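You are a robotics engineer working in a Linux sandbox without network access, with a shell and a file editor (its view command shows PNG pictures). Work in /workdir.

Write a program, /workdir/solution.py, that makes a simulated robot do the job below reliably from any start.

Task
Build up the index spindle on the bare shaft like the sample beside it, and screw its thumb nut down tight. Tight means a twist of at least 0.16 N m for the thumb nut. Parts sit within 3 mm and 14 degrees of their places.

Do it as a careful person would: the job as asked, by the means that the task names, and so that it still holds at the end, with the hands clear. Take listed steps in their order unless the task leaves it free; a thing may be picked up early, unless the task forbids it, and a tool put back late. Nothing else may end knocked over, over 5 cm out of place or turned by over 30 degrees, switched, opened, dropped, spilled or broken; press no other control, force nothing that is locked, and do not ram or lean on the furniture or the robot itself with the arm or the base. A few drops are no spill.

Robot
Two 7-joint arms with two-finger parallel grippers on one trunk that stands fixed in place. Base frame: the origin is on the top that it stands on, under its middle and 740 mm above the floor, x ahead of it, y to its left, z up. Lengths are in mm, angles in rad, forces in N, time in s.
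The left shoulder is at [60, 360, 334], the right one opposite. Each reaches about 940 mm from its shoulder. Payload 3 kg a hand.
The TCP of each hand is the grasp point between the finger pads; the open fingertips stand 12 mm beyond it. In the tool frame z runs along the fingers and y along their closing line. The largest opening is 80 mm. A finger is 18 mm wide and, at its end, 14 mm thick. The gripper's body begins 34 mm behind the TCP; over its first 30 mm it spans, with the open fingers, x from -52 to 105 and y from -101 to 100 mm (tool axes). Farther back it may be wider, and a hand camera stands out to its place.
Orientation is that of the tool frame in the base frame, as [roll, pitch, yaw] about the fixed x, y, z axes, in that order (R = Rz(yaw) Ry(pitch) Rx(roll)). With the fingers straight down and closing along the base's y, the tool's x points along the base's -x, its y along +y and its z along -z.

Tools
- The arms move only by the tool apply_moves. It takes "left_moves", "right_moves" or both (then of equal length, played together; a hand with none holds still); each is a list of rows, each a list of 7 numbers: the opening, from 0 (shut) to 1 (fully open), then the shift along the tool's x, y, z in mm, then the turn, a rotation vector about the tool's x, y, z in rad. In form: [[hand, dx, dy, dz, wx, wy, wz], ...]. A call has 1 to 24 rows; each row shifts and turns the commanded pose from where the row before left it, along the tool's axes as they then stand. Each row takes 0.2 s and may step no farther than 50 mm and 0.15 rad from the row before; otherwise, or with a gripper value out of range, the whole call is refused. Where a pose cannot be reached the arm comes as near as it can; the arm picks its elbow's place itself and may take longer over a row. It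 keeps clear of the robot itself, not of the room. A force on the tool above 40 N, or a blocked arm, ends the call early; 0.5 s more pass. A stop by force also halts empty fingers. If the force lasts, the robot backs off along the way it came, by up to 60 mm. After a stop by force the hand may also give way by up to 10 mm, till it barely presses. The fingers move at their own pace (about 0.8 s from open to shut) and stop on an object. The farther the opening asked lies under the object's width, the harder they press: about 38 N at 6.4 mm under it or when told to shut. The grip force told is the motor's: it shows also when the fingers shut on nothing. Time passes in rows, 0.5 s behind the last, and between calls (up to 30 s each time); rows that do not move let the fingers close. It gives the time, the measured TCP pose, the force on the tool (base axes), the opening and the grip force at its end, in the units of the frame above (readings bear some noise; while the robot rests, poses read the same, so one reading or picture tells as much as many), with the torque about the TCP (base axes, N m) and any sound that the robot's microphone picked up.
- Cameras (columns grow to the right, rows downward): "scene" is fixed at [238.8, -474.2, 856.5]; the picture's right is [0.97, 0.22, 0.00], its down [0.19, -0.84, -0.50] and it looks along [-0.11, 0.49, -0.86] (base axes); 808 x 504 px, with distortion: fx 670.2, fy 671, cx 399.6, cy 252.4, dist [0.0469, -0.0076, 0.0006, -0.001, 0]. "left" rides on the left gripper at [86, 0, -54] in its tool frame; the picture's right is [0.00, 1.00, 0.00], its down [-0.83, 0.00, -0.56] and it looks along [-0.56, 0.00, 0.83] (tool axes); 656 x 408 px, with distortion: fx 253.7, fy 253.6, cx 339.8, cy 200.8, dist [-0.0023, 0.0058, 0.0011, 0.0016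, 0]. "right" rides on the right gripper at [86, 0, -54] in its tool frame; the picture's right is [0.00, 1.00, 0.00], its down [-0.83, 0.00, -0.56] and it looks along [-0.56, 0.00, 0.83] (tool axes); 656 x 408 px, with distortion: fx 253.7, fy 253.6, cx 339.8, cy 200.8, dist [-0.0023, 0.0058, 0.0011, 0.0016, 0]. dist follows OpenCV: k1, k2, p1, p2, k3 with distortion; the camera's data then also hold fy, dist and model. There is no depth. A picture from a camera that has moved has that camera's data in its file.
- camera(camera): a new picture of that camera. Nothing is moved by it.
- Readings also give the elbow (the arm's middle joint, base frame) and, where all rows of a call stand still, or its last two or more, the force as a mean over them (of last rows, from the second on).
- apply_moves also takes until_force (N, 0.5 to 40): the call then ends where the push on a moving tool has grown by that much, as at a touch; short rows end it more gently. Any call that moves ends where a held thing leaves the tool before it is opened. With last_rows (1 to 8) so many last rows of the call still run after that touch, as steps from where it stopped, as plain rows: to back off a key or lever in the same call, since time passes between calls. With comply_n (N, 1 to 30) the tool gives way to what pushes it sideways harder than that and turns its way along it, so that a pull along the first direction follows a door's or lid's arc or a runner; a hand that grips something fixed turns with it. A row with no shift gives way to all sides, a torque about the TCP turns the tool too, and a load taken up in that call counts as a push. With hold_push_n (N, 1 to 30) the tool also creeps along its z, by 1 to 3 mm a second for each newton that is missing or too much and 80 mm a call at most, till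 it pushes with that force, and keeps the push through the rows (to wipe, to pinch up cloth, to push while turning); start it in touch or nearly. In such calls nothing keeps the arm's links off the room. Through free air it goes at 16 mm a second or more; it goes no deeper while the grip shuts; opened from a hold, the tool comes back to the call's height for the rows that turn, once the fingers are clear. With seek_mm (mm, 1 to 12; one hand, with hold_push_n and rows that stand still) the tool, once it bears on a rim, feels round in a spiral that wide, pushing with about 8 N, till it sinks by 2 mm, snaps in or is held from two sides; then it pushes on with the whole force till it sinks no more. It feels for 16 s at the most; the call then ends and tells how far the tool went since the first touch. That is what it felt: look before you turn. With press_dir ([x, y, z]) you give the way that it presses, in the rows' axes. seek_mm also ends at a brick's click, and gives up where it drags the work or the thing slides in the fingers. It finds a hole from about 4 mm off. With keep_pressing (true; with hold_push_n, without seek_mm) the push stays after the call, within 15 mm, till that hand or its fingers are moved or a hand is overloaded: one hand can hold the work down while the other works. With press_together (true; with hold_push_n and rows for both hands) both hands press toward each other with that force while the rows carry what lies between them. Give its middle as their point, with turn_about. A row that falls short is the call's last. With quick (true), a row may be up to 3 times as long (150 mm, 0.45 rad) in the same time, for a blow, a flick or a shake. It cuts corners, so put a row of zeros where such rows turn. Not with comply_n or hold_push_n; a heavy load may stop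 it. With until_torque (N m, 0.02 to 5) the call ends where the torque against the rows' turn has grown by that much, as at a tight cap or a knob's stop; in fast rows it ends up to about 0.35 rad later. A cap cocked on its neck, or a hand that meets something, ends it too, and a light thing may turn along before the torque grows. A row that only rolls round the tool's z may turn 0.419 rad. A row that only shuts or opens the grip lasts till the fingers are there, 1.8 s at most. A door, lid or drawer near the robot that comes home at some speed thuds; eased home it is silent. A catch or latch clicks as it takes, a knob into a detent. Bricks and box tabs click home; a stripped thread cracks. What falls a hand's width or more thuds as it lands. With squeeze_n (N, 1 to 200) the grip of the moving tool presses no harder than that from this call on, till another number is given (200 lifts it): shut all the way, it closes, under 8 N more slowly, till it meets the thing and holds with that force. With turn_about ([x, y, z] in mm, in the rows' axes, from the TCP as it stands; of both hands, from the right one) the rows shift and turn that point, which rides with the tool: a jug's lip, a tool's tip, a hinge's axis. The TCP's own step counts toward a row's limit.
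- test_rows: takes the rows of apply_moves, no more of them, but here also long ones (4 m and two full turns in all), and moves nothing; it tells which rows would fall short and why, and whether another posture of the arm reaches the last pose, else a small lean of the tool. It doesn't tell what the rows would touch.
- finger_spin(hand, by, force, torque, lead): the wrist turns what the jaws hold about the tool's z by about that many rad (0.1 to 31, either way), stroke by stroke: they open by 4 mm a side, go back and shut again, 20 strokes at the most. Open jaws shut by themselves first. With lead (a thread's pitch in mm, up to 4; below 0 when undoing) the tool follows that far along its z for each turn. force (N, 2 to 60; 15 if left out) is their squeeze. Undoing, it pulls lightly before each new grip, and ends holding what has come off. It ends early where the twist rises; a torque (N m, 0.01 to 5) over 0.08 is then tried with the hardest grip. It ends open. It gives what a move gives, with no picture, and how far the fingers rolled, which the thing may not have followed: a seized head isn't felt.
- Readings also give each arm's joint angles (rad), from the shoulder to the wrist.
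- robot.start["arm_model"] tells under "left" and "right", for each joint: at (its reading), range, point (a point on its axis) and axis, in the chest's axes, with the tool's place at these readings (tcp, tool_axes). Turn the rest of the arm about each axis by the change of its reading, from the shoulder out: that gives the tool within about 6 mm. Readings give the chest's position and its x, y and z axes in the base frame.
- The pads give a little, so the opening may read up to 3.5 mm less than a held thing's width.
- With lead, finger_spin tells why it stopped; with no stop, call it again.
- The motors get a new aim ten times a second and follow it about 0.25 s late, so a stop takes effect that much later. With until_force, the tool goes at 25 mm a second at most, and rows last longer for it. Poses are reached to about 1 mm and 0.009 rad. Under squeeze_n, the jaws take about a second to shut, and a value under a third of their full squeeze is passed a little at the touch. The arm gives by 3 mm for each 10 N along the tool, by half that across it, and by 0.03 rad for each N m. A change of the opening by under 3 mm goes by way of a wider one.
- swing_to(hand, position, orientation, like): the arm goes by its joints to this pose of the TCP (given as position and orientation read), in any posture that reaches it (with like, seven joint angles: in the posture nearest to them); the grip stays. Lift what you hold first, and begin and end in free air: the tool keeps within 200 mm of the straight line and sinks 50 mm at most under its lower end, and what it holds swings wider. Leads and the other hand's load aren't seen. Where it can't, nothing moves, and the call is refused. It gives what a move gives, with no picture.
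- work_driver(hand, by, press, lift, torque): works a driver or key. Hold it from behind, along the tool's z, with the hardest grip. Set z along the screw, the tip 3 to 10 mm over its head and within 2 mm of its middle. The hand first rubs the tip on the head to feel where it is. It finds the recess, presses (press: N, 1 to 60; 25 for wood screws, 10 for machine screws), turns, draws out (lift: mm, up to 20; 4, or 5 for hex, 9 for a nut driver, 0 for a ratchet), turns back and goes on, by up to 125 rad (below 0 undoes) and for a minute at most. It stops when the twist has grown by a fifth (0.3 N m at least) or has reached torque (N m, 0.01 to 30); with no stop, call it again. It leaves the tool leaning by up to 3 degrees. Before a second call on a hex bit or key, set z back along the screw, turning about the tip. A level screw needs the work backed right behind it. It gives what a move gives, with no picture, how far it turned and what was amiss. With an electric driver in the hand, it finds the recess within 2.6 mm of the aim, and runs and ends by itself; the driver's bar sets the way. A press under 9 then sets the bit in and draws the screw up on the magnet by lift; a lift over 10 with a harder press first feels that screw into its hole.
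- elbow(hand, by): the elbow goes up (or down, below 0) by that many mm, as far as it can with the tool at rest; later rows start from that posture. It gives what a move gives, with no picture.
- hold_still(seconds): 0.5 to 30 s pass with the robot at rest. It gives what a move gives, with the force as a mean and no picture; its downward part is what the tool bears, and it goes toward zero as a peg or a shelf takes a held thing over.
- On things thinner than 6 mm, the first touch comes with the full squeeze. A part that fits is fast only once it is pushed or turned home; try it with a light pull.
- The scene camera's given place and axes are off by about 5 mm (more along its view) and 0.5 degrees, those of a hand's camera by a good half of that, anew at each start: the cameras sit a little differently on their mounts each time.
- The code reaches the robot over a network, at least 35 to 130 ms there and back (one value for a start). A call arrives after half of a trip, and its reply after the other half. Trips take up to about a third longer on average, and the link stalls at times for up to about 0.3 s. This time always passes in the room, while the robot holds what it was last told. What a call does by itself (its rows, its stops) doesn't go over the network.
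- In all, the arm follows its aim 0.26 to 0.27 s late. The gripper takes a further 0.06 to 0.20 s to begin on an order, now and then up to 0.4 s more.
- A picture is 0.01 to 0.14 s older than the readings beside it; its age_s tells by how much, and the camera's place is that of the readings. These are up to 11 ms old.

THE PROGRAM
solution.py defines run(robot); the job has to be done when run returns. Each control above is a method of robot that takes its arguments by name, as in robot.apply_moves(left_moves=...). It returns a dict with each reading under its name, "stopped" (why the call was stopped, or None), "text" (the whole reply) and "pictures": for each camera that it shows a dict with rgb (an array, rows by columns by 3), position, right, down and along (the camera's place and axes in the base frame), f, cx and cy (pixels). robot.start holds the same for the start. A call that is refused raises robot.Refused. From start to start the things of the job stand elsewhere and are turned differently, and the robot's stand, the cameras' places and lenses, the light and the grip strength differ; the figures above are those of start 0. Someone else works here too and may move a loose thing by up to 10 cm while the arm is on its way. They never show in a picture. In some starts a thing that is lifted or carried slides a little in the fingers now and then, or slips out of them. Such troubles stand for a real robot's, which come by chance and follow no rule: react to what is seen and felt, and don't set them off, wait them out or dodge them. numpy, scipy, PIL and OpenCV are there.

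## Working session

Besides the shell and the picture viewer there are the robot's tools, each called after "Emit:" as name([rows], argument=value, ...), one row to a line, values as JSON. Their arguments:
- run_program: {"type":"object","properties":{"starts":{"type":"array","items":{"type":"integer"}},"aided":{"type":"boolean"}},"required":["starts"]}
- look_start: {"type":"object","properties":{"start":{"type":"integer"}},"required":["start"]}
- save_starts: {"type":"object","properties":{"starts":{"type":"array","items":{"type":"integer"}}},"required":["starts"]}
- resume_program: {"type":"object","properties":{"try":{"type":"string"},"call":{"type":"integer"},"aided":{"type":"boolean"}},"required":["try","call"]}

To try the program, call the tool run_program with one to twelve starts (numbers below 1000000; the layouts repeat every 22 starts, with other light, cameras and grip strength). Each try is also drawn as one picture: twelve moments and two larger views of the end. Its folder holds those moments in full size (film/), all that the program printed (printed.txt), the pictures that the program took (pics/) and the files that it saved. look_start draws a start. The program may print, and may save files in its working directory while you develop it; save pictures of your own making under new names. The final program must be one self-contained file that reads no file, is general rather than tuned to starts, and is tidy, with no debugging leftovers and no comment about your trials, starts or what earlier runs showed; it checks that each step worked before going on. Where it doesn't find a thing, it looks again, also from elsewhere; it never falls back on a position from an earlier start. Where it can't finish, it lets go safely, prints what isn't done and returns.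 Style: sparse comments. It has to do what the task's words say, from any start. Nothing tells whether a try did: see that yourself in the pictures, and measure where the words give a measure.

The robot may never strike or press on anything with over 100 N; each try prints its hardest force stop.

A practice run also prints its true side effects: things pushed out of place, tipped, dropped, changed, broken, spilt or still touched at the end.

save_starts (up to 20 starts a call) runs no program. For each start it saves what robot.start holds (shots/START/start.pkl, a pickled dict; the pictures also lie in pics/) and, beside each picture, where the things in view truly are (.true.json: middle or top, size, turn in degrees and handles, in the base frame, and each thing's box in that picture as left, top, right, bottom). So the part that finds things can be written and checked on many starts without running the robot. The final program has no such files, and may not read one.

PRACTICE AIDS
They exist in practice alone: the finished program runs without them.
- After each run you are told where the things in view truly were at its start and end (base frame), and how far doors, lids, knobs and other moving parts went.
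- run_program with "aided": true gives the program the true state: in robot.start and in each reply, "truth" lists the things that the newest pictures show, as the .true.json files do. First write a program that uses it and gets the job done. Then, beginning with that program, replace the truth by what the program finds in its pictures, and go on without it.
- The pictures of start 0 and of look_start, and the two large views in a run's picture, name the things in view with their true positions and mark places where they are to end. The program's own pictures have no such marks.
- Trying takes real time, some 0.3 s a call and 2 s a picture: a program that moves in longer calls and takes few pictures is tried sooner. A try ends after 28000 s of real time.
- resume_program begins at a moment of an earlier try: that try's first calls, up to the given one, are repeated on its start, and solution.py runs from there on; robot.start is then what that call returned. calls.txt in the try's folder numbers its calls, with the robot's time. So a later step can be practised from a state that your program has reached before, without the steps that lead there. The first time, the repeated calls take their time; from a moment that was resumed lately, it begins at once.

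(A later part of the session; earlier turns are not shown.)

```bash
cd /workdir/dev && cat s_eye.py s_arm.py
```

```text
# ---------------------------------------------------------------- looking

CLEAR = 0.58
AROUND = np.radians(np.arange(0, 360, 30))


def viewing_poses(x, y, distance, pitch, yaws=AROUND):
    """Tool poses from which the hand's camera looks at a point of the bench."""
    return [((x, y, 0) - R @ (CAMERA_AT + distance * CAMERA_ALONG), R) for R in (tool_axes(yaw, pitch) for yaw in yaws)]


def colour_share(part, view, pose):
    pixels = view.pixels(part.cloud(pose))[None]
    return sample(view.shows(part.colour), pixels).sum() / (sample(view.free, pixels).sum() + 5)


def fit_of(part, views, pose, blur=0):
    return part.shape.score(views, pose[0][None], pose[1][None], blur)[0]


class Eyes:
    """Takes pictures with the hands' cameras and enters what they show in the model of the bench."""

    def __init__(self, arms, bench):
        self.arms, self.bench, self.mounts, self.calibrated = arms, bench, {}, set()

    def look(self, hand):
        self.arms.call("hold_still", seconds=0.5)
        picture, tool = self.arms.robot.camera(camera=hand)["pictures"][hand], self.arms.pose(hand)
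        mount = self.mounts.setdefault(hand, Mount.given(picture, tool))
        return View(picture, mount, tool, self.arms.read(hand, "grip_width"))

    def look_from(self, hand, *choices):
        """A view from one pose of each choice that the hand gets to."""
        return [self.look(hand) for poses in choices if self.arms.visit(hand, poses)]

    def survey(self):
        """Finds the wall, the spindle, the sample and the parts in plain sight."""
        bench, views = self.bench, [self.look(hand) for hand in HANDS]
        bench.wall = find_wall(views) or bench.wall
        for hand, pitch in (("right", 0.45), ("left", 0.25), ("right", 0.1)):
            views = self.look_from(hand, *(viewing_poses(210, y, 340, pitch) for y in (-170, 0, 190)))
            plates = find_plates(views) if views else []
            if len(plates) == 2:
                break
        else:
            raise Stuck("the spindle and its sample weren't found")
        bench.spindle, bench.sample = sorted(plates, key=lambda plate: sum(
            colour_share(part, view, part.seated(plate)) for part in bench.parts if part.colour != "grey" for view in views))
        views += self.calibrate(hand, views)
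        bench.wall = find_wall(views) or bench.wall
        for yaws in (AROUND, AROUND[:6], AROUND[6:], AROUND[3:9]):
            views += self.look_from(hand, [pose for distance in (240, 300, 360) for pose in viewing_poses(*bench.sample[:2], distance, 0, yaws)])
            if self.read_sample(views):
                break
        else:
            raise Stuck("the sample's order couldn't be made out")
        for part in bench.parts:
            self.notice(part, views)

    def calibrate(self, hand, earlier=()):
        """Looks at the spindle's screws from all sides, which corrects both its place and the camera's mount."""
        views = []
        self.arms.grip(hand, 80)
        for first in (0.0, 0.8, 0.4):
            views += self.look_from(hand, *([((*self.bench.spindle[:2], 0) + z * UP, tool_axes(first + n * np.pi / 2 + aside, pitch))
                                             for aside in (-0.5, 0, 0.5) for pitch in (0, 0.25)]
                                            for n, z in enumerate((150, 260, 150, 260))))
            place = adjust([*earlier, *views], self.bench.spindle, 9, self.mounts[hand])
            if place is not None:
                self.bench.move_spindle(place)
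                self.calibrated.add(hand)
                return views
        raise Stuck("the screws of the spindle's base weren't seen well enough")

    def read_sample(self, views):
        """Puts the parts in the order in which they sit on the sample; false if that doesn't show clearly."""
        bench, (*sleeves, nut) = self.bench, self.bench.parts
        rough = next((plate for plate in find_plates(views) if np.linalg.norm(plate[:2] - bench.sample[:2]) < 40), bench.sample)
        place = adjust(views, rough, 5)
        bench.sample = rough if place is None else place

        def likeness(order):
            poses = [(part, part.seated(bench.sample)) for part in stack(order)]
            return sum(fit_of(part, views, pose, 1) + 50 * sum(colour_share(part, view, pose) for view in views) for part, pose in poses)

        likenesses = {order: likeness(order) for order in permutations(sleeves)}
        second, best = sorted(likenesses, key=likenesses.get)[-2:]
        bench.parts = stack([*best, nut])
        return likenesses[best] > max(likenesses[second] + 80, 300)

    def check_spindle(self, view):
        """Corrects the spindle's place, also if it has been pushed; false if its screws don't show."""
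        old = self.bench.spindle
        place = adjust([view], old, 4)
        if place is None:
            near = [plate for plate in find_plates([view]) if np.linalg.norm(plate[:2] - old[:2]) < 130]
            place = adjust([view], near[0], 4) if near else adjust([view], old, 12)
        if place is not None:
            self.bench.move_spindle(np.array([*place[:2], old[2] + wrap(2 * (place[2] - old[2])) / 2]))
        return place is not None

    def find_spindle(self, hand):
        """Looks at the spindle from farther off, till its place is known again."""
        for distance, pitch in product((260, 340), (0.45, 0.1)):
            if any(map(self.check_spindle, self.look_from(hand, viewing_poses(*self.bench.spindle[:2], distance, pitch)))):
                return
        raise Stuck("the spindle is no longer in sight")

    def spots(self, part, view):
        mask = view.shows(part.colour) | view.free * (view.rgb.min(2) > 235)
        for cloud in self.bench.lookalikes(part):
            view.cover(mask, cloud)
        return [spot for spot in spots_of(view, mask, part.shape.size) if spot[0] < self.bench.wall]

    def rested(self, part, view, pose):
        """The pose moved along the line of sight till the part rests on what is under it."""
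        at, R = pose
        if abs(R[2, 2]) > 0.985:
            R = turned(np.cross(R[:, 2], np.sign(R[2, 2]) * UP)) @ R
        if part.reversible and R[2, 2] < 0:
            at, R = at + R[:, 2] * part.shape.height, R @ rot(0, np.pi)
        cloud, eye = part.cloud((at, R)), view.camera()[0]
        lowest = cloud[np.argmin(cloud[:, 2])]
        level = min(self.bench.levels(cloud.mean(0)), key=lambda z: abs(z - lowest[2]))
        return part.shape.refine([view], (at + (eye - at) * (level - lowest[2]) / (eye[2] - at[2]), R), UPRIGHT, (2, 1.5) + (1,) * 5)

    def recognise(self, part, view, spot, tipped):
        """How clearly the part shows round the spot, and its pose."""
        search = partial(part.shape.search, [view], spot, self.bench.levels(spot), self.bench.rng)
        pose = search(False)
        if tipped:
            other = self.rested(part, view, search(True))
            doubt = 1.25 if 0.2 < other[1][2, 2] or -0.98 < other[1][2, 2] < -0.2 else 1.05
            pose = other if other[1][2, 2] < 0.99 and fit_of(part, [view], other) > doubt * fit_of(part, [view], pose) else pose
        return self.credit(part, view, pose), pose

    def confirm(self, part, view):
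        """Like recognise, for a part that was last seen tipped; it needn't show as clearly in the same place."""
        pose = self.rested(part, view, part.shape.refine([view], part.pose, ANY_WAY))
        return self.credit(part, view, pose) + 0.15, pose

    def credit(self, part, view, pose):
        likely = self.bench.has_room(part, pose) and colour_share(part, view, pose) > 0.15
        return likely * part.shape.clearness([view], pose)

    def notice(self, part, views, tipped=False):
        """Enters the part's pose if it lies loose in one of the views, upright or (with `tipped`) in any way."""
        found = [self.recognise(part, view, spot, tipped) for view in views for spot in self.spots(part, view)]
        found += [self.confirm(part, view) for view in views if part.pose and not part.upright]
        clearness, pose = max(found, key=lambda sighting: sighting[0], default=(0, None))
        if clearness > CLEAR:
            part.pose = pose
        return clearness > CLEAR

    def notice_on_shaft(self, part, view):
        """Enters the part's pose if it shows on the shaft: snug on it, or else hanging loosely round the thread."""
        (x, y, flat), turns = self.bench.spindle, np.arange(0, 2 * np.pi, 0.2) if part.shape.keyed else [0.0]
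        z, turn = np.array(list(product(np.arange(part.seat - 3, TIP + 1), turns))).T
        at, R = (x, y, 0) + np.outer(z, UP), rot(2, flat + turn)
        for spread in (np.diag([0, 0, 2, 0, 0, 0.1])[[2, 5]], np.diag([1, 1, 1, 0.1, 0.1, 0.1])):
            pose = part.shape.best([view], at, R, spread, 1, 4)
            near = np.linalg.norm(pose[0][:2] - (x, y)) < 5 and pose[0][2] > part.seat - 4
            if near and part.shape.clearness([view], pose) > 0.36 and colour_share(part, view, pose) > 0.25:
                part.pose = pose
                return True
        return False

    def inspect(self, part, hand):
        """Looks down on the spindle; true if the part is where it belongs."""
        view, part.pose = self.look(hand), None
        if not self.check_spindle(view):
            self.find_spindle(hand)
        return self.notice_on_shaft(part, view) and self.bench.is_home(part)

    def find(self, part, hand):
        """Looks for a part, first near the hand and then all over the bench."""
        bench, here = self.bench, self.arms.pose(hand)[0][:2]
        targets = sorted(product((40, 180, 320), (-270, -90, 90, 270)), key=lambda target: np.linalg.norm(target - here))
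        stations = [(here, 280, 0.45), (bench.spindle[:2], 230, 0.0)] + [(target, 260, 0.45) for target in targets]
        stations += [(target, 220, 0.0) for target in targets]
        for target, distance, pitch in stations:
            for looking in (hand, OTHER[hand]):
                views = self.look_from(looking, viewing_poses(*target, distance, pitch))
                if views:
                    hand = looking
                    break
            if any(self.notice(part, [view], True) or self.notice_on_shaft(part, view) for view in views):
                return
        raise Stuck(f"the {part.name} wasn't found")

    def in_grip(self, part, view):
        """The pose in the tool's frame of a part that has just been gripped where it lay."""
        known, seen = (relative(view.tool, pose) for pose in (part.pose, part.shape.refine([view], part.pose, UPRIGHT)))
        at, R = seen if abs(seen[0][0] - known[0][0]) > 3 else known
        return at - (0, (at + R[:, 2] * part.shape.height / 2)[1], 0), R

    def in_hand(self, part, view, held):
        """How the part sits in the fingers by now: only turned a little, unless it has clearly slid."""
        before = compose(view.tool, held)
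        freedoms = np.array([[*4 * UP, 0, 0, 0], [0, 0, 0, *0.06 * view.tool[1][:, 1]], [0, 0, 0, *0.06 * before[1][:, 2]]])
        now = part.shape.refine([view], before, freedoms, (4, 3, 3, 2, 2, 1.5, 1.2, 1, 1, 1, 1))
        turn = rotvec(before[1].T @ now[1])
        if abs(now[0][2] - before[0][2]) + 20 * np.hypot(*turn[:2]) > 2.5:
            return relative(view.tool, now)
        return held[0], held[1] @ rot(2, turn[2])


# ---------------------------------------------------------------- moving

NEAR = 130.0


class Stuck(Exception):
    """The job can't go on."""


class Arms:
    """The robot's controls and its latest readings."""

    def __init__(self, robot, bench):
        self.robot, self.bench, self.readings = robot, bench, dict(robot.start)
        self.opening = {hand: 80.0 for hand in HANDS}
        self.hand = "right"  # the one at work

    def call(self, control, **arguments):
        reply = getattr(self.robot, control)(**arguments)
        self.readings.update(reply)
        return reply

    def read(self, hand, name):
        return np.array(self.readings[f"{hand}_{name}"], float)

    def joints(self, hand):
        return self.read(hand, "joint angles")

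    def pose(self, hand):
        return self.read(hand, "position"), Rotation.from_euler("xyz", self.read(hand, "orientation")).as_matrix()

    def miss(self, hand, pose):
        p, R = self.pose(hand)
        return np.linalg.norm(p - pose[0]) + 50 * np.linalg.norm(rotvec(R.T @ pose[1]))

    def rows(self, hand, poses):
        return [[self.opening[hand] / 80, *(A.T @ (b - a)).tolist(), *rotvec(A.T @ B).tolist()]
                for (a, A), (b, B) in zip(poses, poses[1:])]

    def can_follow(self, hand, poses):
        rows = self.rows(hand, [self.pose(hand)] + poses)
        return "fall short" not in self.robot.test_rows(**{f"{hand}_moves": rows})["text"]

    def move(self, hand, pose, step=25.0, **options):
        """Goes straight to the pose; false if it was stopped or fell short."""
        rows = self.rows(hand, trace([self.pose(hand), pose], step))
        for n in range(0, len(rows), 24):
            if self.call("apply_moves", **{f"{hand}_moves": rows[n:n + 24]}, **options)["stopped"]:
                return False
        return self.miss(hand, pose) < 6

    def roll(self, hand, angle, step, sink=0.0, **options):
        """Goes forward by `sink` and then turns about the tool's z; false if it was stopped."""
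        n, opening = int(np.ceil(abs(angle) / step)), self.opening[hand] / 80
        rows = [[opening, 0, 0, sink, 0, 0, 0]] * (sink > 0) + [[opening, 0, 0, 0, 0, 0, angle / n]] * n
        return not self.call("apply_moves", **{f"{hand}_moves": rows}, **options)["stopped"]

    def grip(self, hand, opening, squeeze=200):
        self.opening[hand] = opening = float(min(opening, 80))
        self.call("apply_moves", **{f"{hand}_moves": [[opening / 80, 0, 0, 0, 0, 0, 0]] * 3}, squeeze_n=squeeze)
        return self.read(hand, "grip_width")

    def swing(self, space, q):
        """Goes by the joints to a posture, or else straight to its pose if that way is free."""
        hand, now = space.hand, self.joints(space.hand)
        p, R = tool_pose(hand, q)
        try:
            stopped = self.call("swing_to", hand=hand, position=p.tolist(), like=q.tolist(),
                                orientation=Rotation.from_matrix(R).as_euler("xyz").tolist())["stopped"]
        except self.robot.Refused:
            free = joint_distance(now, q) < NEAR or rate(space, [self.pose(hand), (p, R)], now[None])[2][0] > 0
            stopped = not (free and self.move(hand, (p, R)))
        return not stopped and joint_distance(self.joints(hand), q) < NEAR

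    def space(self, hand):
        return Space(hand, self.joints(OTHER[hand]), self.bench.wall, self.bench.things(), self.opening[hand])

    def travel(self, hand, goal):
        """Brings an empty hand to a posture, or at least to its pose, round everything that is known."""
        space = self.space(hand)
        for stride, margin in ((500, 22), (250, 22), (250, 15), (120, 15)):
            path = plan_path(space, self.joints(hand), goal, self.bench.rng, margin)
            if path is None:
                continue
            stops = [q for a, b in zip(path, path[1:]) for q in np.linspace(a, b, int(joint_distance(a, b) / stride) + 2)[1:]]
            if all(self.swing(space, q) for q in stops) or self.miss(hand, tool_pose(hand, goal)) < 6:
                return True
        return False

    def make_way(self, hand):
        """Parks the other arm, so that this one can work."""
        if not (is_parked(self.joints(OTHER[hand])) or self.travel(OTHER[hand], PARK)):
            raise Stuck(f"the {OTHER[hand]} arm didn't get out of the way")
        self.hand = hand

    def visit(self, hand, poses):
        """Brings an empty hand to that one of the poses which is near and roomy."""
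        q = np.concatenate([plain_postures(hand, *pose) for pose in poses])
        room = self.bench.space(hand, self.opening[hand]).travel_room(q) if len(q) else np.empty(0)
        order = np.argsort(500 * twist(q) + joint_distance(q, self.joints(hand)) - 30 * np.minimum(room, 30))
        order = order[room[order] > 10]
        if len(order):
            self.make_way(hand)
        return any(self.travel(hand, q[k]) for k in order[:16:15])
```

```bash
cd /workdir/dev && cat s_see.py
```

```text
# ---------------------------------------------------------------- pictures

FINGER_OUTLINE = ([(0, 12.5), (15, 12.5), (15, -6), (0, -6)], [(15, 12.5), (4, -6), (11, -27), (28, -27)],
                  [(0, -26), (28, -26), (28, -40), (0, -40)])
COLOURS = {"mat": (0, 0, 0), "grey": (0.26, 0.12, 0.04), "black": (0.24, 0.22, -0.1), "brown": (0.45, 0.03, -0.14),
           "red": (0.9, 0.11, -0.06), "yellow": (0.38, -0.45, 0), "blue": (-0.11, 0.5, -0.04)}


@dataclass
class Mount:
    """A camera's place and axes (right, down, along) on what carries it, with the correction found for them."""
    position: np.ndarray
    axes: np.ndarray
    error: np.ndarray

    @classmethod
    def given(cls, picture, tool):
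        axes = Rotation.from_matrix(np.stack([picture[k] for k in ("right", "down", "along")], 1)).as_matrix()
        return cls(*relative(tool, (picture["position"], axes)), np.zeros(6))


class View:
    """A picture without distortion. For a hand's camera, `opening` tells where the fingers block the sight."""

    def __init__(self, picture, mount, tool, opening=None):
        self.mount, self.tool, self.edge_maps = mount, tool, {}
        self.K = np.array([[picture["f"], 0, picture["cx"]], [0, picture["fy"], picture["cy"]], [0, 0, 1]], float)
        size = picture["rgb"].shape[1::-1]
        source = cv2.initUndistortRectifyMap(self.K, np.array(picture["dist"], float), None, self.K, size, cv2.CV_32FC2)[0]
        self.rgb = cv2.remap(picture["rgb"].astype(np.float32), source, None, cv2.INTER_CUBIC, borderMode=cv2.BORDER_REPLICATE)
        self.free = ((source > 1) & (source < np.subtract(size, 2))).all(2).astype(np.uint8)
        if opening is not None:
            pieces = [[(x, side * (opening / 2 + y), z) for x in (-10, 10) for y, z in outline]
                      for side in (-1, 1) for outline in FINGER_OUTLINE]
            for corners in pieces + [list(product((-18, 18), (-100, 100), (-33, -60)))]:
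                self.cover(self.free, tool[0] + corners @ tool[1].T)
            self.free = cv2.erode(self.free, np.ones((5, 5)))

    def camera(self):
        given = compose(self.tool, (self.mount.position, self.mount.axes))
        return compose(given, (self.mount.error[:3], turned(self.mount.error[3:])))

    def pixels(self, points):
        p, R = self.camera()
        seen = (points - p) @ (self.K @ R.T).T
        return seen[..., :2] / np.maximum(seen[..., 2:], 1)

    def at_level(self, pixels, z):
        """Where the lines of sight through the pixels come down to the height z."""
        p, R = self.camera()
        rays = np.concatenate([pixels, np.ones_like(pixels[..., :1])], -1) @ (R @ np.linalg.inv(self.K)).T
        return p + rays * ((z - p[2]) / np.minimum(rays[..., 2], -1e-3))[..., None]

    def cover(self, image, points):
        """Blacks out what the convex hull of the points hides."""
        p, R = self.camera()
        corners = np.clip(self.pixels(points[(points - p) @ R[:, 2] > 5]), -1e4, 1e4).round().astype(np.int32)
        if len(corners):
            cv2.fillConvexPoly(image, cv2.convexHull(corners), 0)

    @cached_property
    def colours(self):
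        """For each pixel the number of its colour in COLOURS, judged against the green mat."""
        light = np.log(cv2.GaussianBlur(self.rgb, (0, 0), 0.8).clip(0) + 8)
        tone = np.dstack([light[..., 0] - light[..., 1], light[..., 2] - light[..., 1], 0.12 * light[..., 1]])
        green = (tone[..., 0] < -0.15) & (abs(tone[..., 1] + 0.13) < 0.15)
        tone -= np.median(tone[green], 0) if green.sum() > 500 else (-0.27, -0.13, 0.56)
        return np.argmin([((tone - colour) ** 2).sum(2) for colour in COLOURS.values()], 0)

    def shows(self, colour):
        return (self.colours == list(COLOURS).index(colour)) * self.free

    def edge_match(self, pixels, normals, blur):
        """How clearly edges with these normals show at the pixels (about 1 if they do), and if the sight is free."""
        if blur not in self.edge_maps:
            grey = self.rgb.mean(2, keepdims=True)
            smooth = cv2.GaussianBlur(grey + 2 * (self.rgb - grey), (0, 0), 0.6)
            gx, gy = (cv2.Scharr(smooth, -1, dx, 1 - dx) for dx in (1, 0))
            power = (gx * gx + gy * gy).sum(2)
            level = cv2.GaussianBlur(power, (0, 0), 2.5) + 12 * np.median(power)
            field = np.dstack([(gx * gx - gy * gy).sum(2), 2 * (gx * gy).sum(2)]) * (self.free / level / 2)[..., None]
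            field = cv2.GaussianBlur(field, (0, 0), blur) * np.hypot(1, blur) if blur else field
            self.edge_maps[blur] = np.dstack([field, self.free]).astype(np.float32)
        c, s, free = np.moveaxis(sample(self.edge_maps[blur], pixels), -1, 0)
        x, y = normals[..., 0], normals[..., 1]
        return np.clip((x * x - y * y) * c + 2 * x * y * s, -0.2, 1.5) * free, free


def sample(image, pixels):
    pixels = np.clip(pixels, -9, 9999).astype(np.float32)
    return cv2.remap(image, pixels, None, cv2.INTER_LINEAR)


# ---------------------------------------------------------------- shapes

UPRIGHT = np.diag([3, 3, 0, 0, 0, 0.3])[[0, 1, 5]]
ANY_WAY = np.diag([3, 3, 1.5, 0.25, 0.25, 0.3])


def ring(radius, z, angles):
    return np.stack([radius * np.cos(angles), radius * np.sin(angles), z + 0 * angles], -1)


def surface(solids, step, rise):
    """Points on the faces and the sides of round solids."""
    rings = [(radius, z, spread) for r, low, high, spread in solids for radius in np.arange(r, 7, -step)
             for z in np.linspace(low, high, 1 + int(np.ceil((high - low) / rise)) if radius == r else 2)]
    return np.vstack([ring(r, z, np.pi + np.linspace(-spread, spread, int(2 * spread * r / step) + 2)) for r, z, spread in rings])


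class Shape:
    """The edges of a part made of round solids (radius, bottom, top, half angle); the bore's flat faces along x."""

    def __init__(self, solids, bore, flat=None, slots=None, waist=0.0):
        self.pieces, self.solids, self.keyed = [], solids, flat is not None
        self.height = max(solid[2] for solid in solids)
        for r, low, high, spread in solids:
            angles = np.pi + np.linspace(-spread, spread, int(spread * (6 + r / 5)) + 1)
            out = ring(1, 0, (angles[1:] + angles[:-1]) / 2)
            for z, face in ((high, UP), (low, -UP)):
                if not any(wider > r and a <= z <= b and whole == np.pi for wider, a, b, whole in solids):
                    self.add(ring(r, z, angles), face, out)
                for side in (-1, 1) if spread < np.pi else ():
                    angle = np.pi + side * spread
                    self.add(ring(np.linspace(solids[0][0], r, 6), z, np.full(6, angle)), face, side * ring(1, 0, angle + np.pi / 2))
        for z, face in ((self.height, UP), (0, -UP)):
            corner = np.arccos((flat or bore) / bore)
            hole = ring(bore, z, np.linspace(corner, 2 * np.pi - corner, 17))
            self.add(np.vstack([hole, np.linspace(hole[-1], hole[0], 7)[1:]]) if flat else hole, face, face)
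            for angle, side in product(np.arange(8) * np.pi / 4 if slots else (), (-1, 1)):
                self.add(np.array([[x, side * slots[2], min(z, solids[1][2])] for x in slots[:2]]) @ rot(2, angle).T, face, face)
        self.points, self.steps, self.first, self.second = map(np.concatenate, zip(*self.pieces))
        self.flanks = np.array([(r - waist, low + t * (high - low), side, (high - low) / 4) for r, low, high, _ in solids
                                for t in (0.2, 0.4, 0.6, 0.8) for side in (-1, 1) if high - low > 3]).T
        self.steps = np.vstack([self.steps, np.outer(self.flanks[3], UP)])
        self.middle, self.size = (self.points.min(0) + self.points.max(0)) / 2, np.ptp(self.points[:, 0]) / 2
        self.cloud, self.skin = surface(solids, 4, 20), surface(solids, 1.2, 1.2)

    def add(self, line, first, second):
        """An edge between two faces with these normals."""
        steps = np.diff(line, axis=0)
        self.pieces.append((line[1:] - steps / 2, steps, first + 0 * steps, second + 0 * steps))

    def seen_from(self, eye):
        """For many eyes, the points of the edges and of the flanks' outlines, and which of them show."""
        r, z, side, _ = self.flanks
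        away, way = np.hypot(eye[:, :1], eye[:, 1:2]), np.arctan2(eye[:, 1:2], eye[:, :1])
        flanks = ring(r, z, way + side * np.arccos(r / np.maximum(away, r)))
        points = np.hstack([np.broadcast_to(self.points, (len(eye), *self.points.shape)), flanks])
        first, second = (eye @ normal.T > (self.points * normal).sum(1) for normal in (self.first, self.second))
        shown = np.hstack([first | second, away > r])
        (px, py, pz), (x, y, z) = np.moveaxis(points, -1, 0), np.moveaxis(eye[:, None] - points, -1, 0)
        nearest = -(px * x + py * y) / (x * x + y * y + 1e-6)
        for r, low, high, spread in self.solids if len(self.solids) > 1 else ():
            a, b = (low + 0.1 - pz) / (z + 1e-6), (high - 0.1 - pz) / (z + 1e-6)
            enter, leave = np.maximum(np.minimum(a, b), 0), np.maximum(a, b)
            t = np.clip(nearest, enter, leave)
            distance = np.hypot(px + t * x, py + t * y)
            shown &= (leave < 0) | (distance > r - 0.3) | (-px - t * x < np.cos(spread) * distance)
        return points, shown

    def outline(self, view, at, R):
        """For many poses, the edges' pixels, their normals in the picture and their lengths (mm) where they show."""
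        eye, axes = view.camera()
        points, shown = self.seen_from(np.einsum("ni,nij->nj", eye - at, R))
        to_picture = (view.K @ axes.T @ R).transpose(0, 2, 1)
        seen = points @ to_picture + ((at - eye) @ axes @ view.K.T)[:, None]
        pixels, steps = seen[..., :2] / np.maximum(seen[..., 2:], 1), self.steps @ to_picture
        dx, dy = np.moveaxis(steps[..., :2] - pixels * steps[..., 2:], -1, 0) / view.K[0, 0]
        length = np.hypot(dx, dy) + 1e-6
        return pixels, np.stack([dy / length, -dx / length], -1), length * shown

    def evidence(self, views, at, R, blur=0):
        """For many poses, the length of the edges in sight and how much of it the pictures bear out."""
        total = 0
        for view in views:
            pixels, normals, length = self.outline(view, at, R)
            match, free = view.edge_match(pixels, normals, blur)
            total += (np.array([free, match]) * length).sum(-1)
        return total

    def score(self, views, at, R, blur=0):
        length, found = self.evidence(views, at, R, blur)
        return found - 0.3 * length

    def clearness(self, views, pose):
        length, found = self.evidence(views, pose[0][None], pose[1][None])[:, 0]
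        return found / (length + 20)

    def moved(self, pose, by):
        R = turned(by[..., 3:]) @ pose[1]
        return pose[0] + by[..., :3] + (pose[1] - R) @ self.middle, R

    def refine(self, views, pose, spread, reaches=(3, 2, 1.5, 1.2, 1, 1, 1, 1)):
        """Draws the edges to those in the pictures. `spread` has a likely shift and turn for each freedom."""
        x, trials = np.zeros(len(spread)), 0.01 * np.eye(len(spread) + 1, len(spread), -1)
        for reach in reaches:
            stiffness, pull, offsets = np.eye(len(x)), -x, reach * np.linspace(-2.5, 2.5, 21)
            for view in views:
                pixels, normals, length = self.outline(view, *self.moved(pose, (x + trials) @ spread))
                slope = ((pixels[1:] - pixels[0]) * normals[0]).sum(-1) / 0.01
                match = view.edge_match(pixels[0] + offsets[:, None, None] * normals[0], normals[0], 0)[0]
                odds = np.maximum(match, 0) ** 3 * np.exp(-0.5 * (offsets[:, None] / reach) ** 2)
                sure = odds.max(0) / (odds.max(0) + 0.1)
                weighted = slope * length[0] * sure / reach ** 2
                stiffness += weighted @ slope.T
                pull += weighted @ (offsets @ odds / (odds.sum(0) + 1e-9))
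            x = x + np.linalg.solve(stiffness, pull)
        return self.moved(pose, x @ spread)

    def best(self, views, at, R, spread, blur, count):
        """Refines the most promising of many poses and gives the best."""
        chunks = np.array_split(np.arange(len(at)), len(at) // 400 + 1)
        scores = np.concatenate([self.score(views, at[k], R[k], blur) for k in chunks])
        poses = []
        for _ in range(count):
            k = np.argmax(scores)
            poses.append(self.refine(views, (at[k], R[k]), spread, (1.5 * blur, blur, 0.7 * blur + 0.3, 1.2, 1, 1)))
            scores[(np.linalg.norm(at - at[k], axis=1) < 3) & ((R * R[k]).sum(1)[:, 0 if self.keyed else 2::2].min(1) > 0.97)] -= 1e3
        best = poses[np.argmax(self.score(views, *map(np.array, zip(*poses))))]
        return self.refine(views, self.best_turn(views, self.refine(views, best, spread)), spread, (1,) * 8)

    def best_turn(self, views, pose):
        """The pose turned about the part's own axis so that the flat of the bore fits best."""
        R = pose[1] @ rot(2, np.radians(np.arange(0, 360 if self.keyed else 1, 1.5)))
        scores = self.score(views, np.tile(pose[0], (len(R), 1)), R)
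        return pose[0], R[np.argmax(ndimage.gaussian_filter1d(scores, 2, mode="wrap"))]

    def search(self, views, spot, levels, rng, tipped):
        """The pose of a part that shows round the spot and rests on one of the levels, upright or in any way."""
        n = 5000 if tipped else 700
        tilt = np.where(rng.random(n) < 0.5, rng.choice([np.pi / 2, np.pi], n), np.arccos(rng.uniform(-1, 1, n))) * tipped
        R = rot(2, rng.uniform(0, 2 * np.pi, n)) @ rot(1, tilt) @ rot(2, rng.uniform(0, 2 * np.pi, n))
        height = rng.choice(levels, n) - (R[:, 2] @ (self.points - self.middle).T).min(1)
        eye = views[0].camera()[0]
        middle = eye + np.outer((height - eye[2]) / (spot[2] - eye[2]), spot - eye) + rng.normal(size=(n, 3)) * (3, 3, 0)
        blur = np.clip(round(2 * views[0].K[0, 0] / np.linalg.norm(spot - eye)), 1, 4)
        return self.best(views, middle - R @ self.middle, R, ANY_WAY if tipped else UPRIGHT, blur, 30 if tipped else 8)


# ---------------------------------------------------------------- finding things

SCREWS = np.array([(x, y, 23.2) for x in (-28, 28) for y in (-38, 38)])


def grid(low, high, z, step):
    x, y = np.mgrid[low[0]:high[0] + step / 2:step, low[1]:high[1] + step / 2:step]
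    return np.dstack([x, y, np.full_like(x, z)])


def bench_grid(z, step):
    return grid((-100.0, -520.0), (520.0, 520.0), z, step)


def placed(points, place):
    return points @ rot(2, place[2]).T + (*place[:2], 0)


def screw_likeness(view, points):
    """How much each point of a level grid looks like a bright screw head on a black plate."""
    step, pixels = points[1, 0, 0] - points[0, 0, 0], view.pixels(points)
    r = step * np.hypot(*np.mgrid[-int(6 / step):int(6 / step) + 1, -int(6 / step):int(6 / step) + 1])
    grey = np.pad(sample(view.rgb.mean(2), pixels), len(r) // 2, "edge")
    likeness = cv2.matchTemplate(grey, np.exp(-((r - 2) / 1.4) ** 2).astype(np.float32), cv2.TM_CCOEFF_NORMED)
    black = cv2.blur(sample(view.shows("black").astype(np.float32), pixels), (int(16 / step) | 1,) * 2)
    return likeness * (black > 0.5) * (cv2.blur(sample(view.shows("grey").astype(np.float32), pixels), r.shape) > 0.03)


def find_plates(views):
    """The places (x, y, turn) of the black base plates, known by their screws."""
    points = bench_grid(SCREWS[0, 2], 1.0)
    seen = np.max([screw_likeness(view, points) for view in views], 0)
    seen = cv2.GaussianBlur(cv2.dilate((seen > 0.7).astype(np.float32), np.ones((5, 5))), (0, 0), 2)
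    turns = np.pi + np.radians(np.arange(-90, 90, 2))
    votes = np.array([sum(np.roll(seen, -corner.round().astype(int)[:2], (0, 1)) for corner in placed(SCREWS, (0, 0, turn)))[::2, ::2]
                      for turn in turns])
    plates = []
    while votes.max() > 2.1:
        k, i, j = np.unravel_index(votes.argmax(), votes.shape)
        plates.append(np.array([*points[2 * i, 2 * j, :2], turns[k]]))
        votes[:, np.linalg.norm(points[::2, ::2, :2] - plates[-1][:2], axis=2) < 80] = 0
    return plates


def screw_pixels(view, plate, reach):
    """The numbers and the pixels of those screws of a plate that show within `reach` mm of where they are expected."""
    found = []
    for n, screw in enumerate(placed(SCREWS, plate)):
        points = grid(screw - reach - 8, screw + reach + 8, screw[2], 0.4)
        likeness, points = screw_likeness(view, points)[20:-20, 20:-20], points[20:-20, 20:-20]
        peak = np.linalg.norm(points - points.reshape(-1, 3)[likeness.argmax()], axis=2) < 2
        if likeness.max() > 0.75:
            weight = peak * np.maximum(likeness - 0.9 * likeness.max(), 0)
            found.append((n, view.pixels((points * weight[..., None]).sum((0, 1)) / weight.sum())))
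    return found


def adjust(views, plate, reach, mount=None):
    """The plate's place by its screws in the views; with a mount, that is corrected too. None if too few show."""
    sightings = [(view, n, pixel) for view in views for n, pixel in screw_pixels(view, plate, reach)]
    if len(sightings) < (10 if mount else 2):
        return None
    likely = np.array([3, 3, 0.05, 2, 2, 4, 0.005, 0.005, 0.005])[:9 if mount else 3]

    def misses(x):
        if mount:
            mount.error = x[3:] * likely[3:]
        screws = placed(SCREWS, plate + x[:3] * likely[:3])
        return np.concatenate([view.pixels(screws[n]) - pixel for view, n, pixel in sightings] + [0.15 * x])

    x = least_squares(misses, np.zeros(len(likely)), loss="soft_l1", f_scale=0.3).x
    return plate + x[:3] * likely[:3] if np.median(abs(misses(x))) < 0.6 else None


def find_wall(views):
    """How far ahead the mat ends, if that is seen."""
    points = bench_grid(0.0, 2.0)
    mat, wall = (sum(sample(view.shows(colour), view.pixels(points)).sum(1) for view in views) for colour in ("mat", "grey"))
    ends = np.flatnonzero((mat[:-4] > 60) & (mat[4:] < 0.1 * mat[:-4]) & (wall[4:] > 60))
    return points[ends[-1] + 1, 0, 0] if len(ends) else None


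def spots_of(view, mask, radius):
    """The middles of the patches of about this radius (mm) in the mask, as points a little above the bench."""
    points = bench_grid(9.0, 2.0)
    flat = sample(mask.astype(np.float32), view.pixels(points))
    patch = cv2.GaussianBlur(flat, (0, 0), 0.3 * radius) - cv2.GaussianBlur(flat, (0, 0), 0.7 * radius)
    peaks = (patch == ndimage.maximum_filter(patch, int(radius))) & (patch > 0.15)
    return points[peaks][np.argsort(-patch[peaks])[:4]]
```

```bash
cd /workdir/dev && cat s_kin.py
```

```text
"""Builds the index spindle like its sample and tightens the thumb nut."""
from contextlib import suppress
from dataclasses import dataclass
from functools import cached_property, partial
from itertools import permutations, product

import cv2
import numpy as np
from scipy import ndimage
from scipy.optimize import least_squares
from scipy.spatial.transform import Rotation

# ---------------------------------------------------------------- arm model

HANDS = ("left", "right")
OTHER = {"left": "right", "right": "left"}
SIDE = {"left": 1.0, "right": -1.0}
SHOULDER = {h: np.array([60.0, 360.0 * SIDE[h], 334.0]) for h in HANDS}
SIGN = {"left": np.array([-1.0, 1, -1, 1, -1, 1, -1]), "right": np.ones(7)}
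Q_LO = np.array([-2.862, -1.728, -2.862, 0.105, -2.862, -0.576, -3.648])
Q_HI = np.array([2.862, 1.728, 2.862, 3.037, 2.862, 3.124, 2.077])
LEVER = np.array([500.0, 550, 400, 500, 220, 240, 110])
UPPER = np.array([82.5, 0, 316])
FORE = np.array([-82.5, 0, 384])
WRIST_OFFSET, TOOL_LENGTH = 88.0, 207.0
CAMERA_AT, CAMERA_ALONG = np.array([86.0, 0, -54]), np.array([-0.56, 0, 0.83])
UP = np.array([0.0, 0, 1])
PARK = np.array([-1.57, 0.1, 0, 1.75, 0, 1.6, 0])


def rot(axis, angle):
    c, s = np.cos(angle), np.sin(angle)
    i, j = (axis + 1) % 3, (axis + 2) % 3
    R = np.zeros(np.shape(angle) + (3, 3))
    R[..., axis, axis] = 1
    R[..., i, i] = R[..., j, j] = c
    R[..., i, j], R[..., j, i] = -s, s
    return R


def wrap(angle):
    return (angle + np.pi) % (2 * np.pi) - np.pi


def rotvec(R):
    return Rotation.from_matrix(R).as_rotvec()


def turned(vector):
    return Rotation.from_rotvec(vector).as_matrix()


def compose(a, b):
    return a[0] + a[1] @ b[0], a[1] @ b[1]


def relative(a, b):
    """The pose b in the frame of the pose a."""
    return a[1].T @ (b[0] - a[0]), a[1].T @ b[1]


def tool_axes(yaw, pitch=0.0):
    """Fingers down, the camera looking toward `yaw`; a positive pitch raises the camera."""
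    return rot(2, yaw) @ np.diag([-1.0, 1, -1]) @ rot(1, pitch)


def forward(hand, q):
    """Axes and origins of the links; the last of each is the tool's."""
    a = np.asarray(q, float) * SIGN[hand]
    R = [rot(2, a[..., 0])]
    for j in range(1, 7):
        R.append(R[-1] @ rot(1 if j % 2 else 2, a[..., j]))
    shoulder = np.broadcast_to(SHOULDER[hand], a.shape[:-1] + (3,))
    elbow = shoulder + R[2] @ UPPER
    wrist = elbow + R[3] @ FORE
    flange = wrist - WRIST_OFFSET * R[5][..., 0]
    return R, [shoulder, shoulder, elbow, elbow, wrist, flange, flange + TOOL_LENGTH * R[6][..., 2]]


def tool_pose(hand, q):
    R, at = forward(hand, q)
    return at[6], R[6]


def limit_room(q):
    return np.minimum(q - Q_LO, Q_HI - q).min(-1)


def postures(hand, p, R, step=0.05):
    """All joint solutions for a tool pose, sampled along the last joint."""
    q7 = np.arange(Q_LO[6], Q_HI[6], step) * SIGN[hand][6]
    R6 = R @ rot(2, -q7)
    wrist = p - TOOL_LENGTH * R[:, 2] + WRIST_OFFSET * R6[:, :, 0]
    v = np.einsum("nji,nj->ni", R6, SHOULDER[hand] - wrist)
    a, b = np.linalg.norm(UPPER), np.linalg.norm(FORE)
    c = (a * a + b * b - (v * v).sum(1)) / (2 * a * b)
    q4 = np.pi + np.arcsin(UPPER[0] / a) - np.arcsin(FORE[0] / b) - np.arccos(np.clip(c, -1, 1))
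    u = -FORE - rot(1, -q4) @ UPPER
    sine = -v[:, 1] / u[:, 0]
    real = (abs(c) < 1) & (abs(sine) < 1)
    first = np.arcsin(np.clip(sine, -1, 1))
    middle, found = (Q_LO + Q_HI) / 2, []
    for q5 in (first, np.pi - first):
        q6 = np.arctan2(u[:, 0] * np.cos(q5), u[:, 2]) - np.arctan2(v[:, 0], v[:, 2])
        R3 = R6 @ rot(1, -q6) @ rot(2, -q5) @ rot(1, -q4)
        for s in (1, -1):
            q1 = np.arctan2(s * R3[:, 1, 2], s * R3[:, 0, 2])
            q2 = s * np.arccos(np.clip(R3[:, 2, 2], -1, 1))
            q3 = np.arctan2(s * R3[:, 2, 1], -s * R3[:, 2, 0])
            q = wrap(np.stack([q1, q2, q3, q4, q5, q6, q7], 1) * SIGN[hand] - middle) + middle
            found.append(q[real & (limit_room(q) > 0)])
    return np.concatenate(found)


def follow(hand, q, p, R, rounds=4):
    """The joints after a short tool move to (p, R) with the least joint motion."""
    q = np.array(q, float)
    for _ in range(rounds):
        axes, at = forward(hand, q)
        w = np.stack([axes[j][..., 1 if j % 2 else 2] * SIGN[hand][j] for j in range(7)], -2)
        pivots = np.stack([at[j] for j in (0, 0, 0, 2, 4, 4, 5)], -2)
        J = np.concatenate([np.cross(w, at[6][..., None, :] - pivots) / 300, w], -1)
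        spin = 0.5 * np.cross(np.swapaxes(axes[6], -1, -2), np.swapaxes(R, -1, -2)).sum(-2)
        error = np.concatenate([(p - at[6]) / 300, spin], -1)
        gram = np.swapaxes(J, -1, -2) @ J + 1e-4 * np.eye(6)
        q = q + (J @ np.linalg.solve(gram, error[..., None]))[..., 0]
    return q


# ---------------------------------------------------------------- clearance and paths

def ball_row(a, b, n, radius):
    return [[*c, radius] for c in np.linspace(a, b, n)]


LINK_BALLS = [np.array(b, float) for b in (
    [[0, -75, 0, 56], [0, -45, -70, 56], [0, 0, 0, 58]],
    [[0, 75, 0, 56], [0, 45, 70, 56]] + ball_row([0, 0, 120], [0, 0, 240], 3, 58),
    ball_row([0, -57, 0], [0, 57, 0], 3, 57) + [[-50, 35, -45, 57]],
    [[-50, -35, 45, 57]] + ball_row([-82.5, 0, 90], [-82.5, 0, 180], 3, 57),
    [[0, 40, -160, 45], [0, 72, -115, 35], [0, 85, -65, 34], [0, 78, 0, 53], [0, 15, 0, 52]],
    [[0, 0, -35, 50], [45, 0, -15, 50], [88, -8, 0, 50], [0, 0, 25, 48]],
    [[0, 0, -135, 46], [45, -45, -135, 26], [45, 45, -135, 26], [-36, 0, -62, 22], [92, 0, -64, 20], [0, 0, -8, 30]]
    + ball_row([0, -72, -65], [0, 72, -65], 5, 34))]
RADII = np.concatenate([b[:, 3] for b in LINK_BALLS])
LINK = np.concatenate([[j] * len(b) for j, b in enumerate(LINK_BALLS)])
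HAND_BODY = np.array(
    [[0, 0, -150, 46], [45, -45, -135, 26], [45, 45, -135, 26], [0, 0, -100, 32], [92, 0, -64, 19]]
    + [[28 * np.cos(a), 28 * np.sin(a), -125, 17] for a in np.arange(8) * np.pi / 4]
    + ball_row([36, 0, -93], [70, 0, -77], 4, 8) + ball_row([0, -72, -84], [0, 72, -84], 7, 24)
    + [b for x in (-12, 12) for b in ball_row([x, -95, -40], [x, 95, -40], 17, 6)]
    + [b for z in (-52, -69, -86) for b in ball_row([0, -84, z], [0, 84, z], 11, 18.5)]
    + [[-45, y, z, 9] for y in (-10, 10) for z in (-52, -64, -76)])
FINGER = np.array([[x, y, z, 6.5] for x in (-3.5, 3.5) for y, z in ((7, 6), (7, -3), (13, -14), (20, -26))])
POLE, PLATE = (0, 0, 19, 2000), ([-105, -26, 86], [73, 26, 110])
FEET = [(0, 0, 51, 47), (0, 0, 47, 66), (0, 0, 33, 90)] + [post for x, y, _ in SHOULDER.values() for post in (
    (x, y, 105, 151), (x, y, 66, 334), (x - 62, y, 0, 16, (93, 95)), (x - 60, y, 0, 75, (80, 80)))]


def hand_balls(opening):
    finger = FINGER + [0, opening / 2, 0, 0]
    return np.vstack([HAND_BODY, finger, finger * [1, -1, 1, 1]])


def arm_balls(hand, q):
    (R, at), mirror = forward(hand, np.atleast_2d(q)), (1, -SIDE[hand], 1)
    return np.concatenate([at[j][:, None] + b[:, :3] * mirror @ R[j].transpose(0, 2, 1) for j, b in enumerate(LINK_BALLS)], 1)


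def to_post(c, x, y, radius, top, half=(0, 0), yaw=0.0):
    """Distance to an upright cylinder, or to a slab with the given half sides and rounded by `radius`."""
    across = c[..., :2] - (x, y)
    if any(half):
        across = np.maximum(abs(across @ rot(2, yaw)[:2, :2]) - half, 0)
    side, above = np.hypot(across[..., 0], across[..., 1]) - radius, c[..., 2] - top
    return np.hypot(np.maximum(side, 0), np.maximum(above, 0)) + np.minimum(np.maximum(side, above), 0)


def to_box(c, low, high):
    d = np.maximum(low - c, c - np.array(high))
    return np.linalg.norm(np.maximum(d, 0), axis=-1) + np.minimum(d.max(-1), 0)


def between_balls(a, ra, b, rb):
    square = (a * a).sum(-1)[..., None] + (b * b).sum(-1)[..., None, :] - 2 * a @ np.swapaxes(b, -1, -2)
    return (np.sqrt(np.maximum(square, 0)) - ra[:, None] - rb).min((-1, -2))


class Space:
    """What one arm has to keep clear of: the room, the robot and the things (see to_post)."""

    def __init__(self, hand, other_q, wall, things, opening):
        self.hand, self.wall, self.things, self.balls = hand, wall, things, hand_balls(opening)
        other = arm_balls(OTHER[hand], other_q)[0]
        near = abs(other[:, 1]) < 560
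        self.other, self.other_radii = other[near], RADII[near]

    def cell(self, c):
        """Distance to the wall, the robot's post and the room's far sides."""
        return np.minimum.reduce([self.wall - c[..., 0], c[..., 0] + 400, 1030 - abs(c[..., 1]), to_post(c, *POLE),
                                  np.maximum(540 - abs(c[..., 1]), c[..., 2] - 330), to_box(c, *PLATE)])

    def hand_room(self, p, R):
        c = p[..., None, :] + self.balls[:, :3] @ np.swapaxes(R, -1, -2)
        floor = c[..., 2] + 99 * (np.arange(len(self.balls)) >= len(HAND_BODY))
        d = np.minimum.reduce([self.cell(c), floor] + [to_post(c, *post) for post in FEET + self.things])
        return (d - self.balls[:, 3]).min(-1)

    def arm_room(self, q):
        """The least distance of the arm above the hand to anything, with some allowance."""
        c = arm_balls(self.hand, q)
        upper, near, far = (LINK >= 1) & (LINK <= 5), LINK <= 1, LINK >= 4
        above = c[..., 2] - np.where(far, 0, 100)
        low = far & (c[..., 2] - RADII < 150) & upper
        if low.any():
            above[low] = np.minimum.reduce([above[low]] + [to_post(c[low], *post) for post in FEET + self.things])
        columns = [to_post(c[:, far], x, y, 58, z) for x, y, z in SHOULDER.values()]
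        return np.minimum.reduce([
            (np.minimum(self.cell(c[:, upper]), above[:, upper]) - RADII[upper]).min(1) - 8,
            (np.minimum(*columns) - RADII[far]).min(1) - 4,
            between_balls(c[:, far], RADII[far], c[:, near], RADII[near]),
            between_balls(c[:, LINK >= 2], RADII[LINK >= 2], self.other, self.other_radii) - 13])

    def travel_room(self, q):
        """The least distance to anything, with the tool well above the bench and the joints off their limits."""
        p, R = tool_pose(self.hand, q)
        return np.minimum.reduce([self.hand_room(p, R), self.arm_room(q), p[:, 2] - 45, 400 * limit_room(q) + 10])


def joint_distance(a, b):
    return np.linalg.norm((a - b) * LEVER, axis=-1)


def plan_path(space, start, goal, rng, margin):
    """Joint waypoints from start to goal (two growing trees, then shortcuts), or None."""
    ends = np.array([start, goal])
    at_ends = space.travel_room(ends) - 2

    def free_part(a, b):
        q = np.linspace(a, b, int(joint_distance(a, b) / 14) + 2)[1:]
        need = np.minimum(margin, (at_ends + 0.06 * joint_distance(q[:, None], ends)).min(1))
        bad = np.flatnonzero(space.travel_room(q) < need)
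        return (b, True) if not len(bad) else (q[bad[0] - 3] if bad[0] >= 5 else None, False)

    def sample():
        kind, end = rng.random(), ends[rng.integers(2)]
        if kind < 0.3:
            lean, bend = rng.uniform([-1.05, 2.4], [-0.75, 2.7])  # folded back, so that it can pass the wall
            return np.array([rng.uniform(-1.2, 1.2), lean, 0, bend, 0, np.pi - lean - bend, end[6] / 2])
        if kind < 0.65:
            p = rng.uniform([100, -350, 150], [380, 350, 520])
            q = postures(space.hand, p, tool_axes(rng.uniform(-np.pi, np.pi)), 0.15)
            if len(q):
                return q[np.argmin(joint_distance(q, end) + rng.uniform(0, 900, len(q)))]
        q = start + rng.random() * (goal - start) + rng.normal(size=7) * rng.uniform(0.1, 0.8)
        return np.clip(q, Q_LO + 0.05, Q_HI - 0.05)

    def grow(tree, target):
        nearest = min(tree, key=lambda branch: joint_distance(branch[-1], target))
        q, arrived = free_part(nearest[-1], target)
        if q is not None:
            tree.append(nearest + [q])
        return q, arrived

    if free_part(start, goal)[1]:
        return [start, goal]
    trees = [[start]], [[goal]]
    for n in range(400):
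        q, _ = grow(trees[n % 2], sample())
        if q is not None and grow(trees[1 - n % 2], q)[1]:
            path = trees[0][-1] + trees[1][-1][-2::-1]
            break
    else:
        return None
    for _ in range(40):
        if len(path) < 3:
            break
        i, j = sorted(rng.choice(len(path) - 1, 2, replace=False))
        a, b = (path[k] + rng.random() * (path[k + 1] - path[k]) for k in (i, j))
        if free_part(a, b)[1]:
            path = path[:i + 1] + [a, b] + path[j + 1:]
    short = [path.pop(0)]
    while path:
        k = next((k for k in range(len(path) - 1, 0, -1) if free_part(short[-1], path[k])[1]), 0)
        short.append(path[k])
        path = path[k + 1:]
    return short
```

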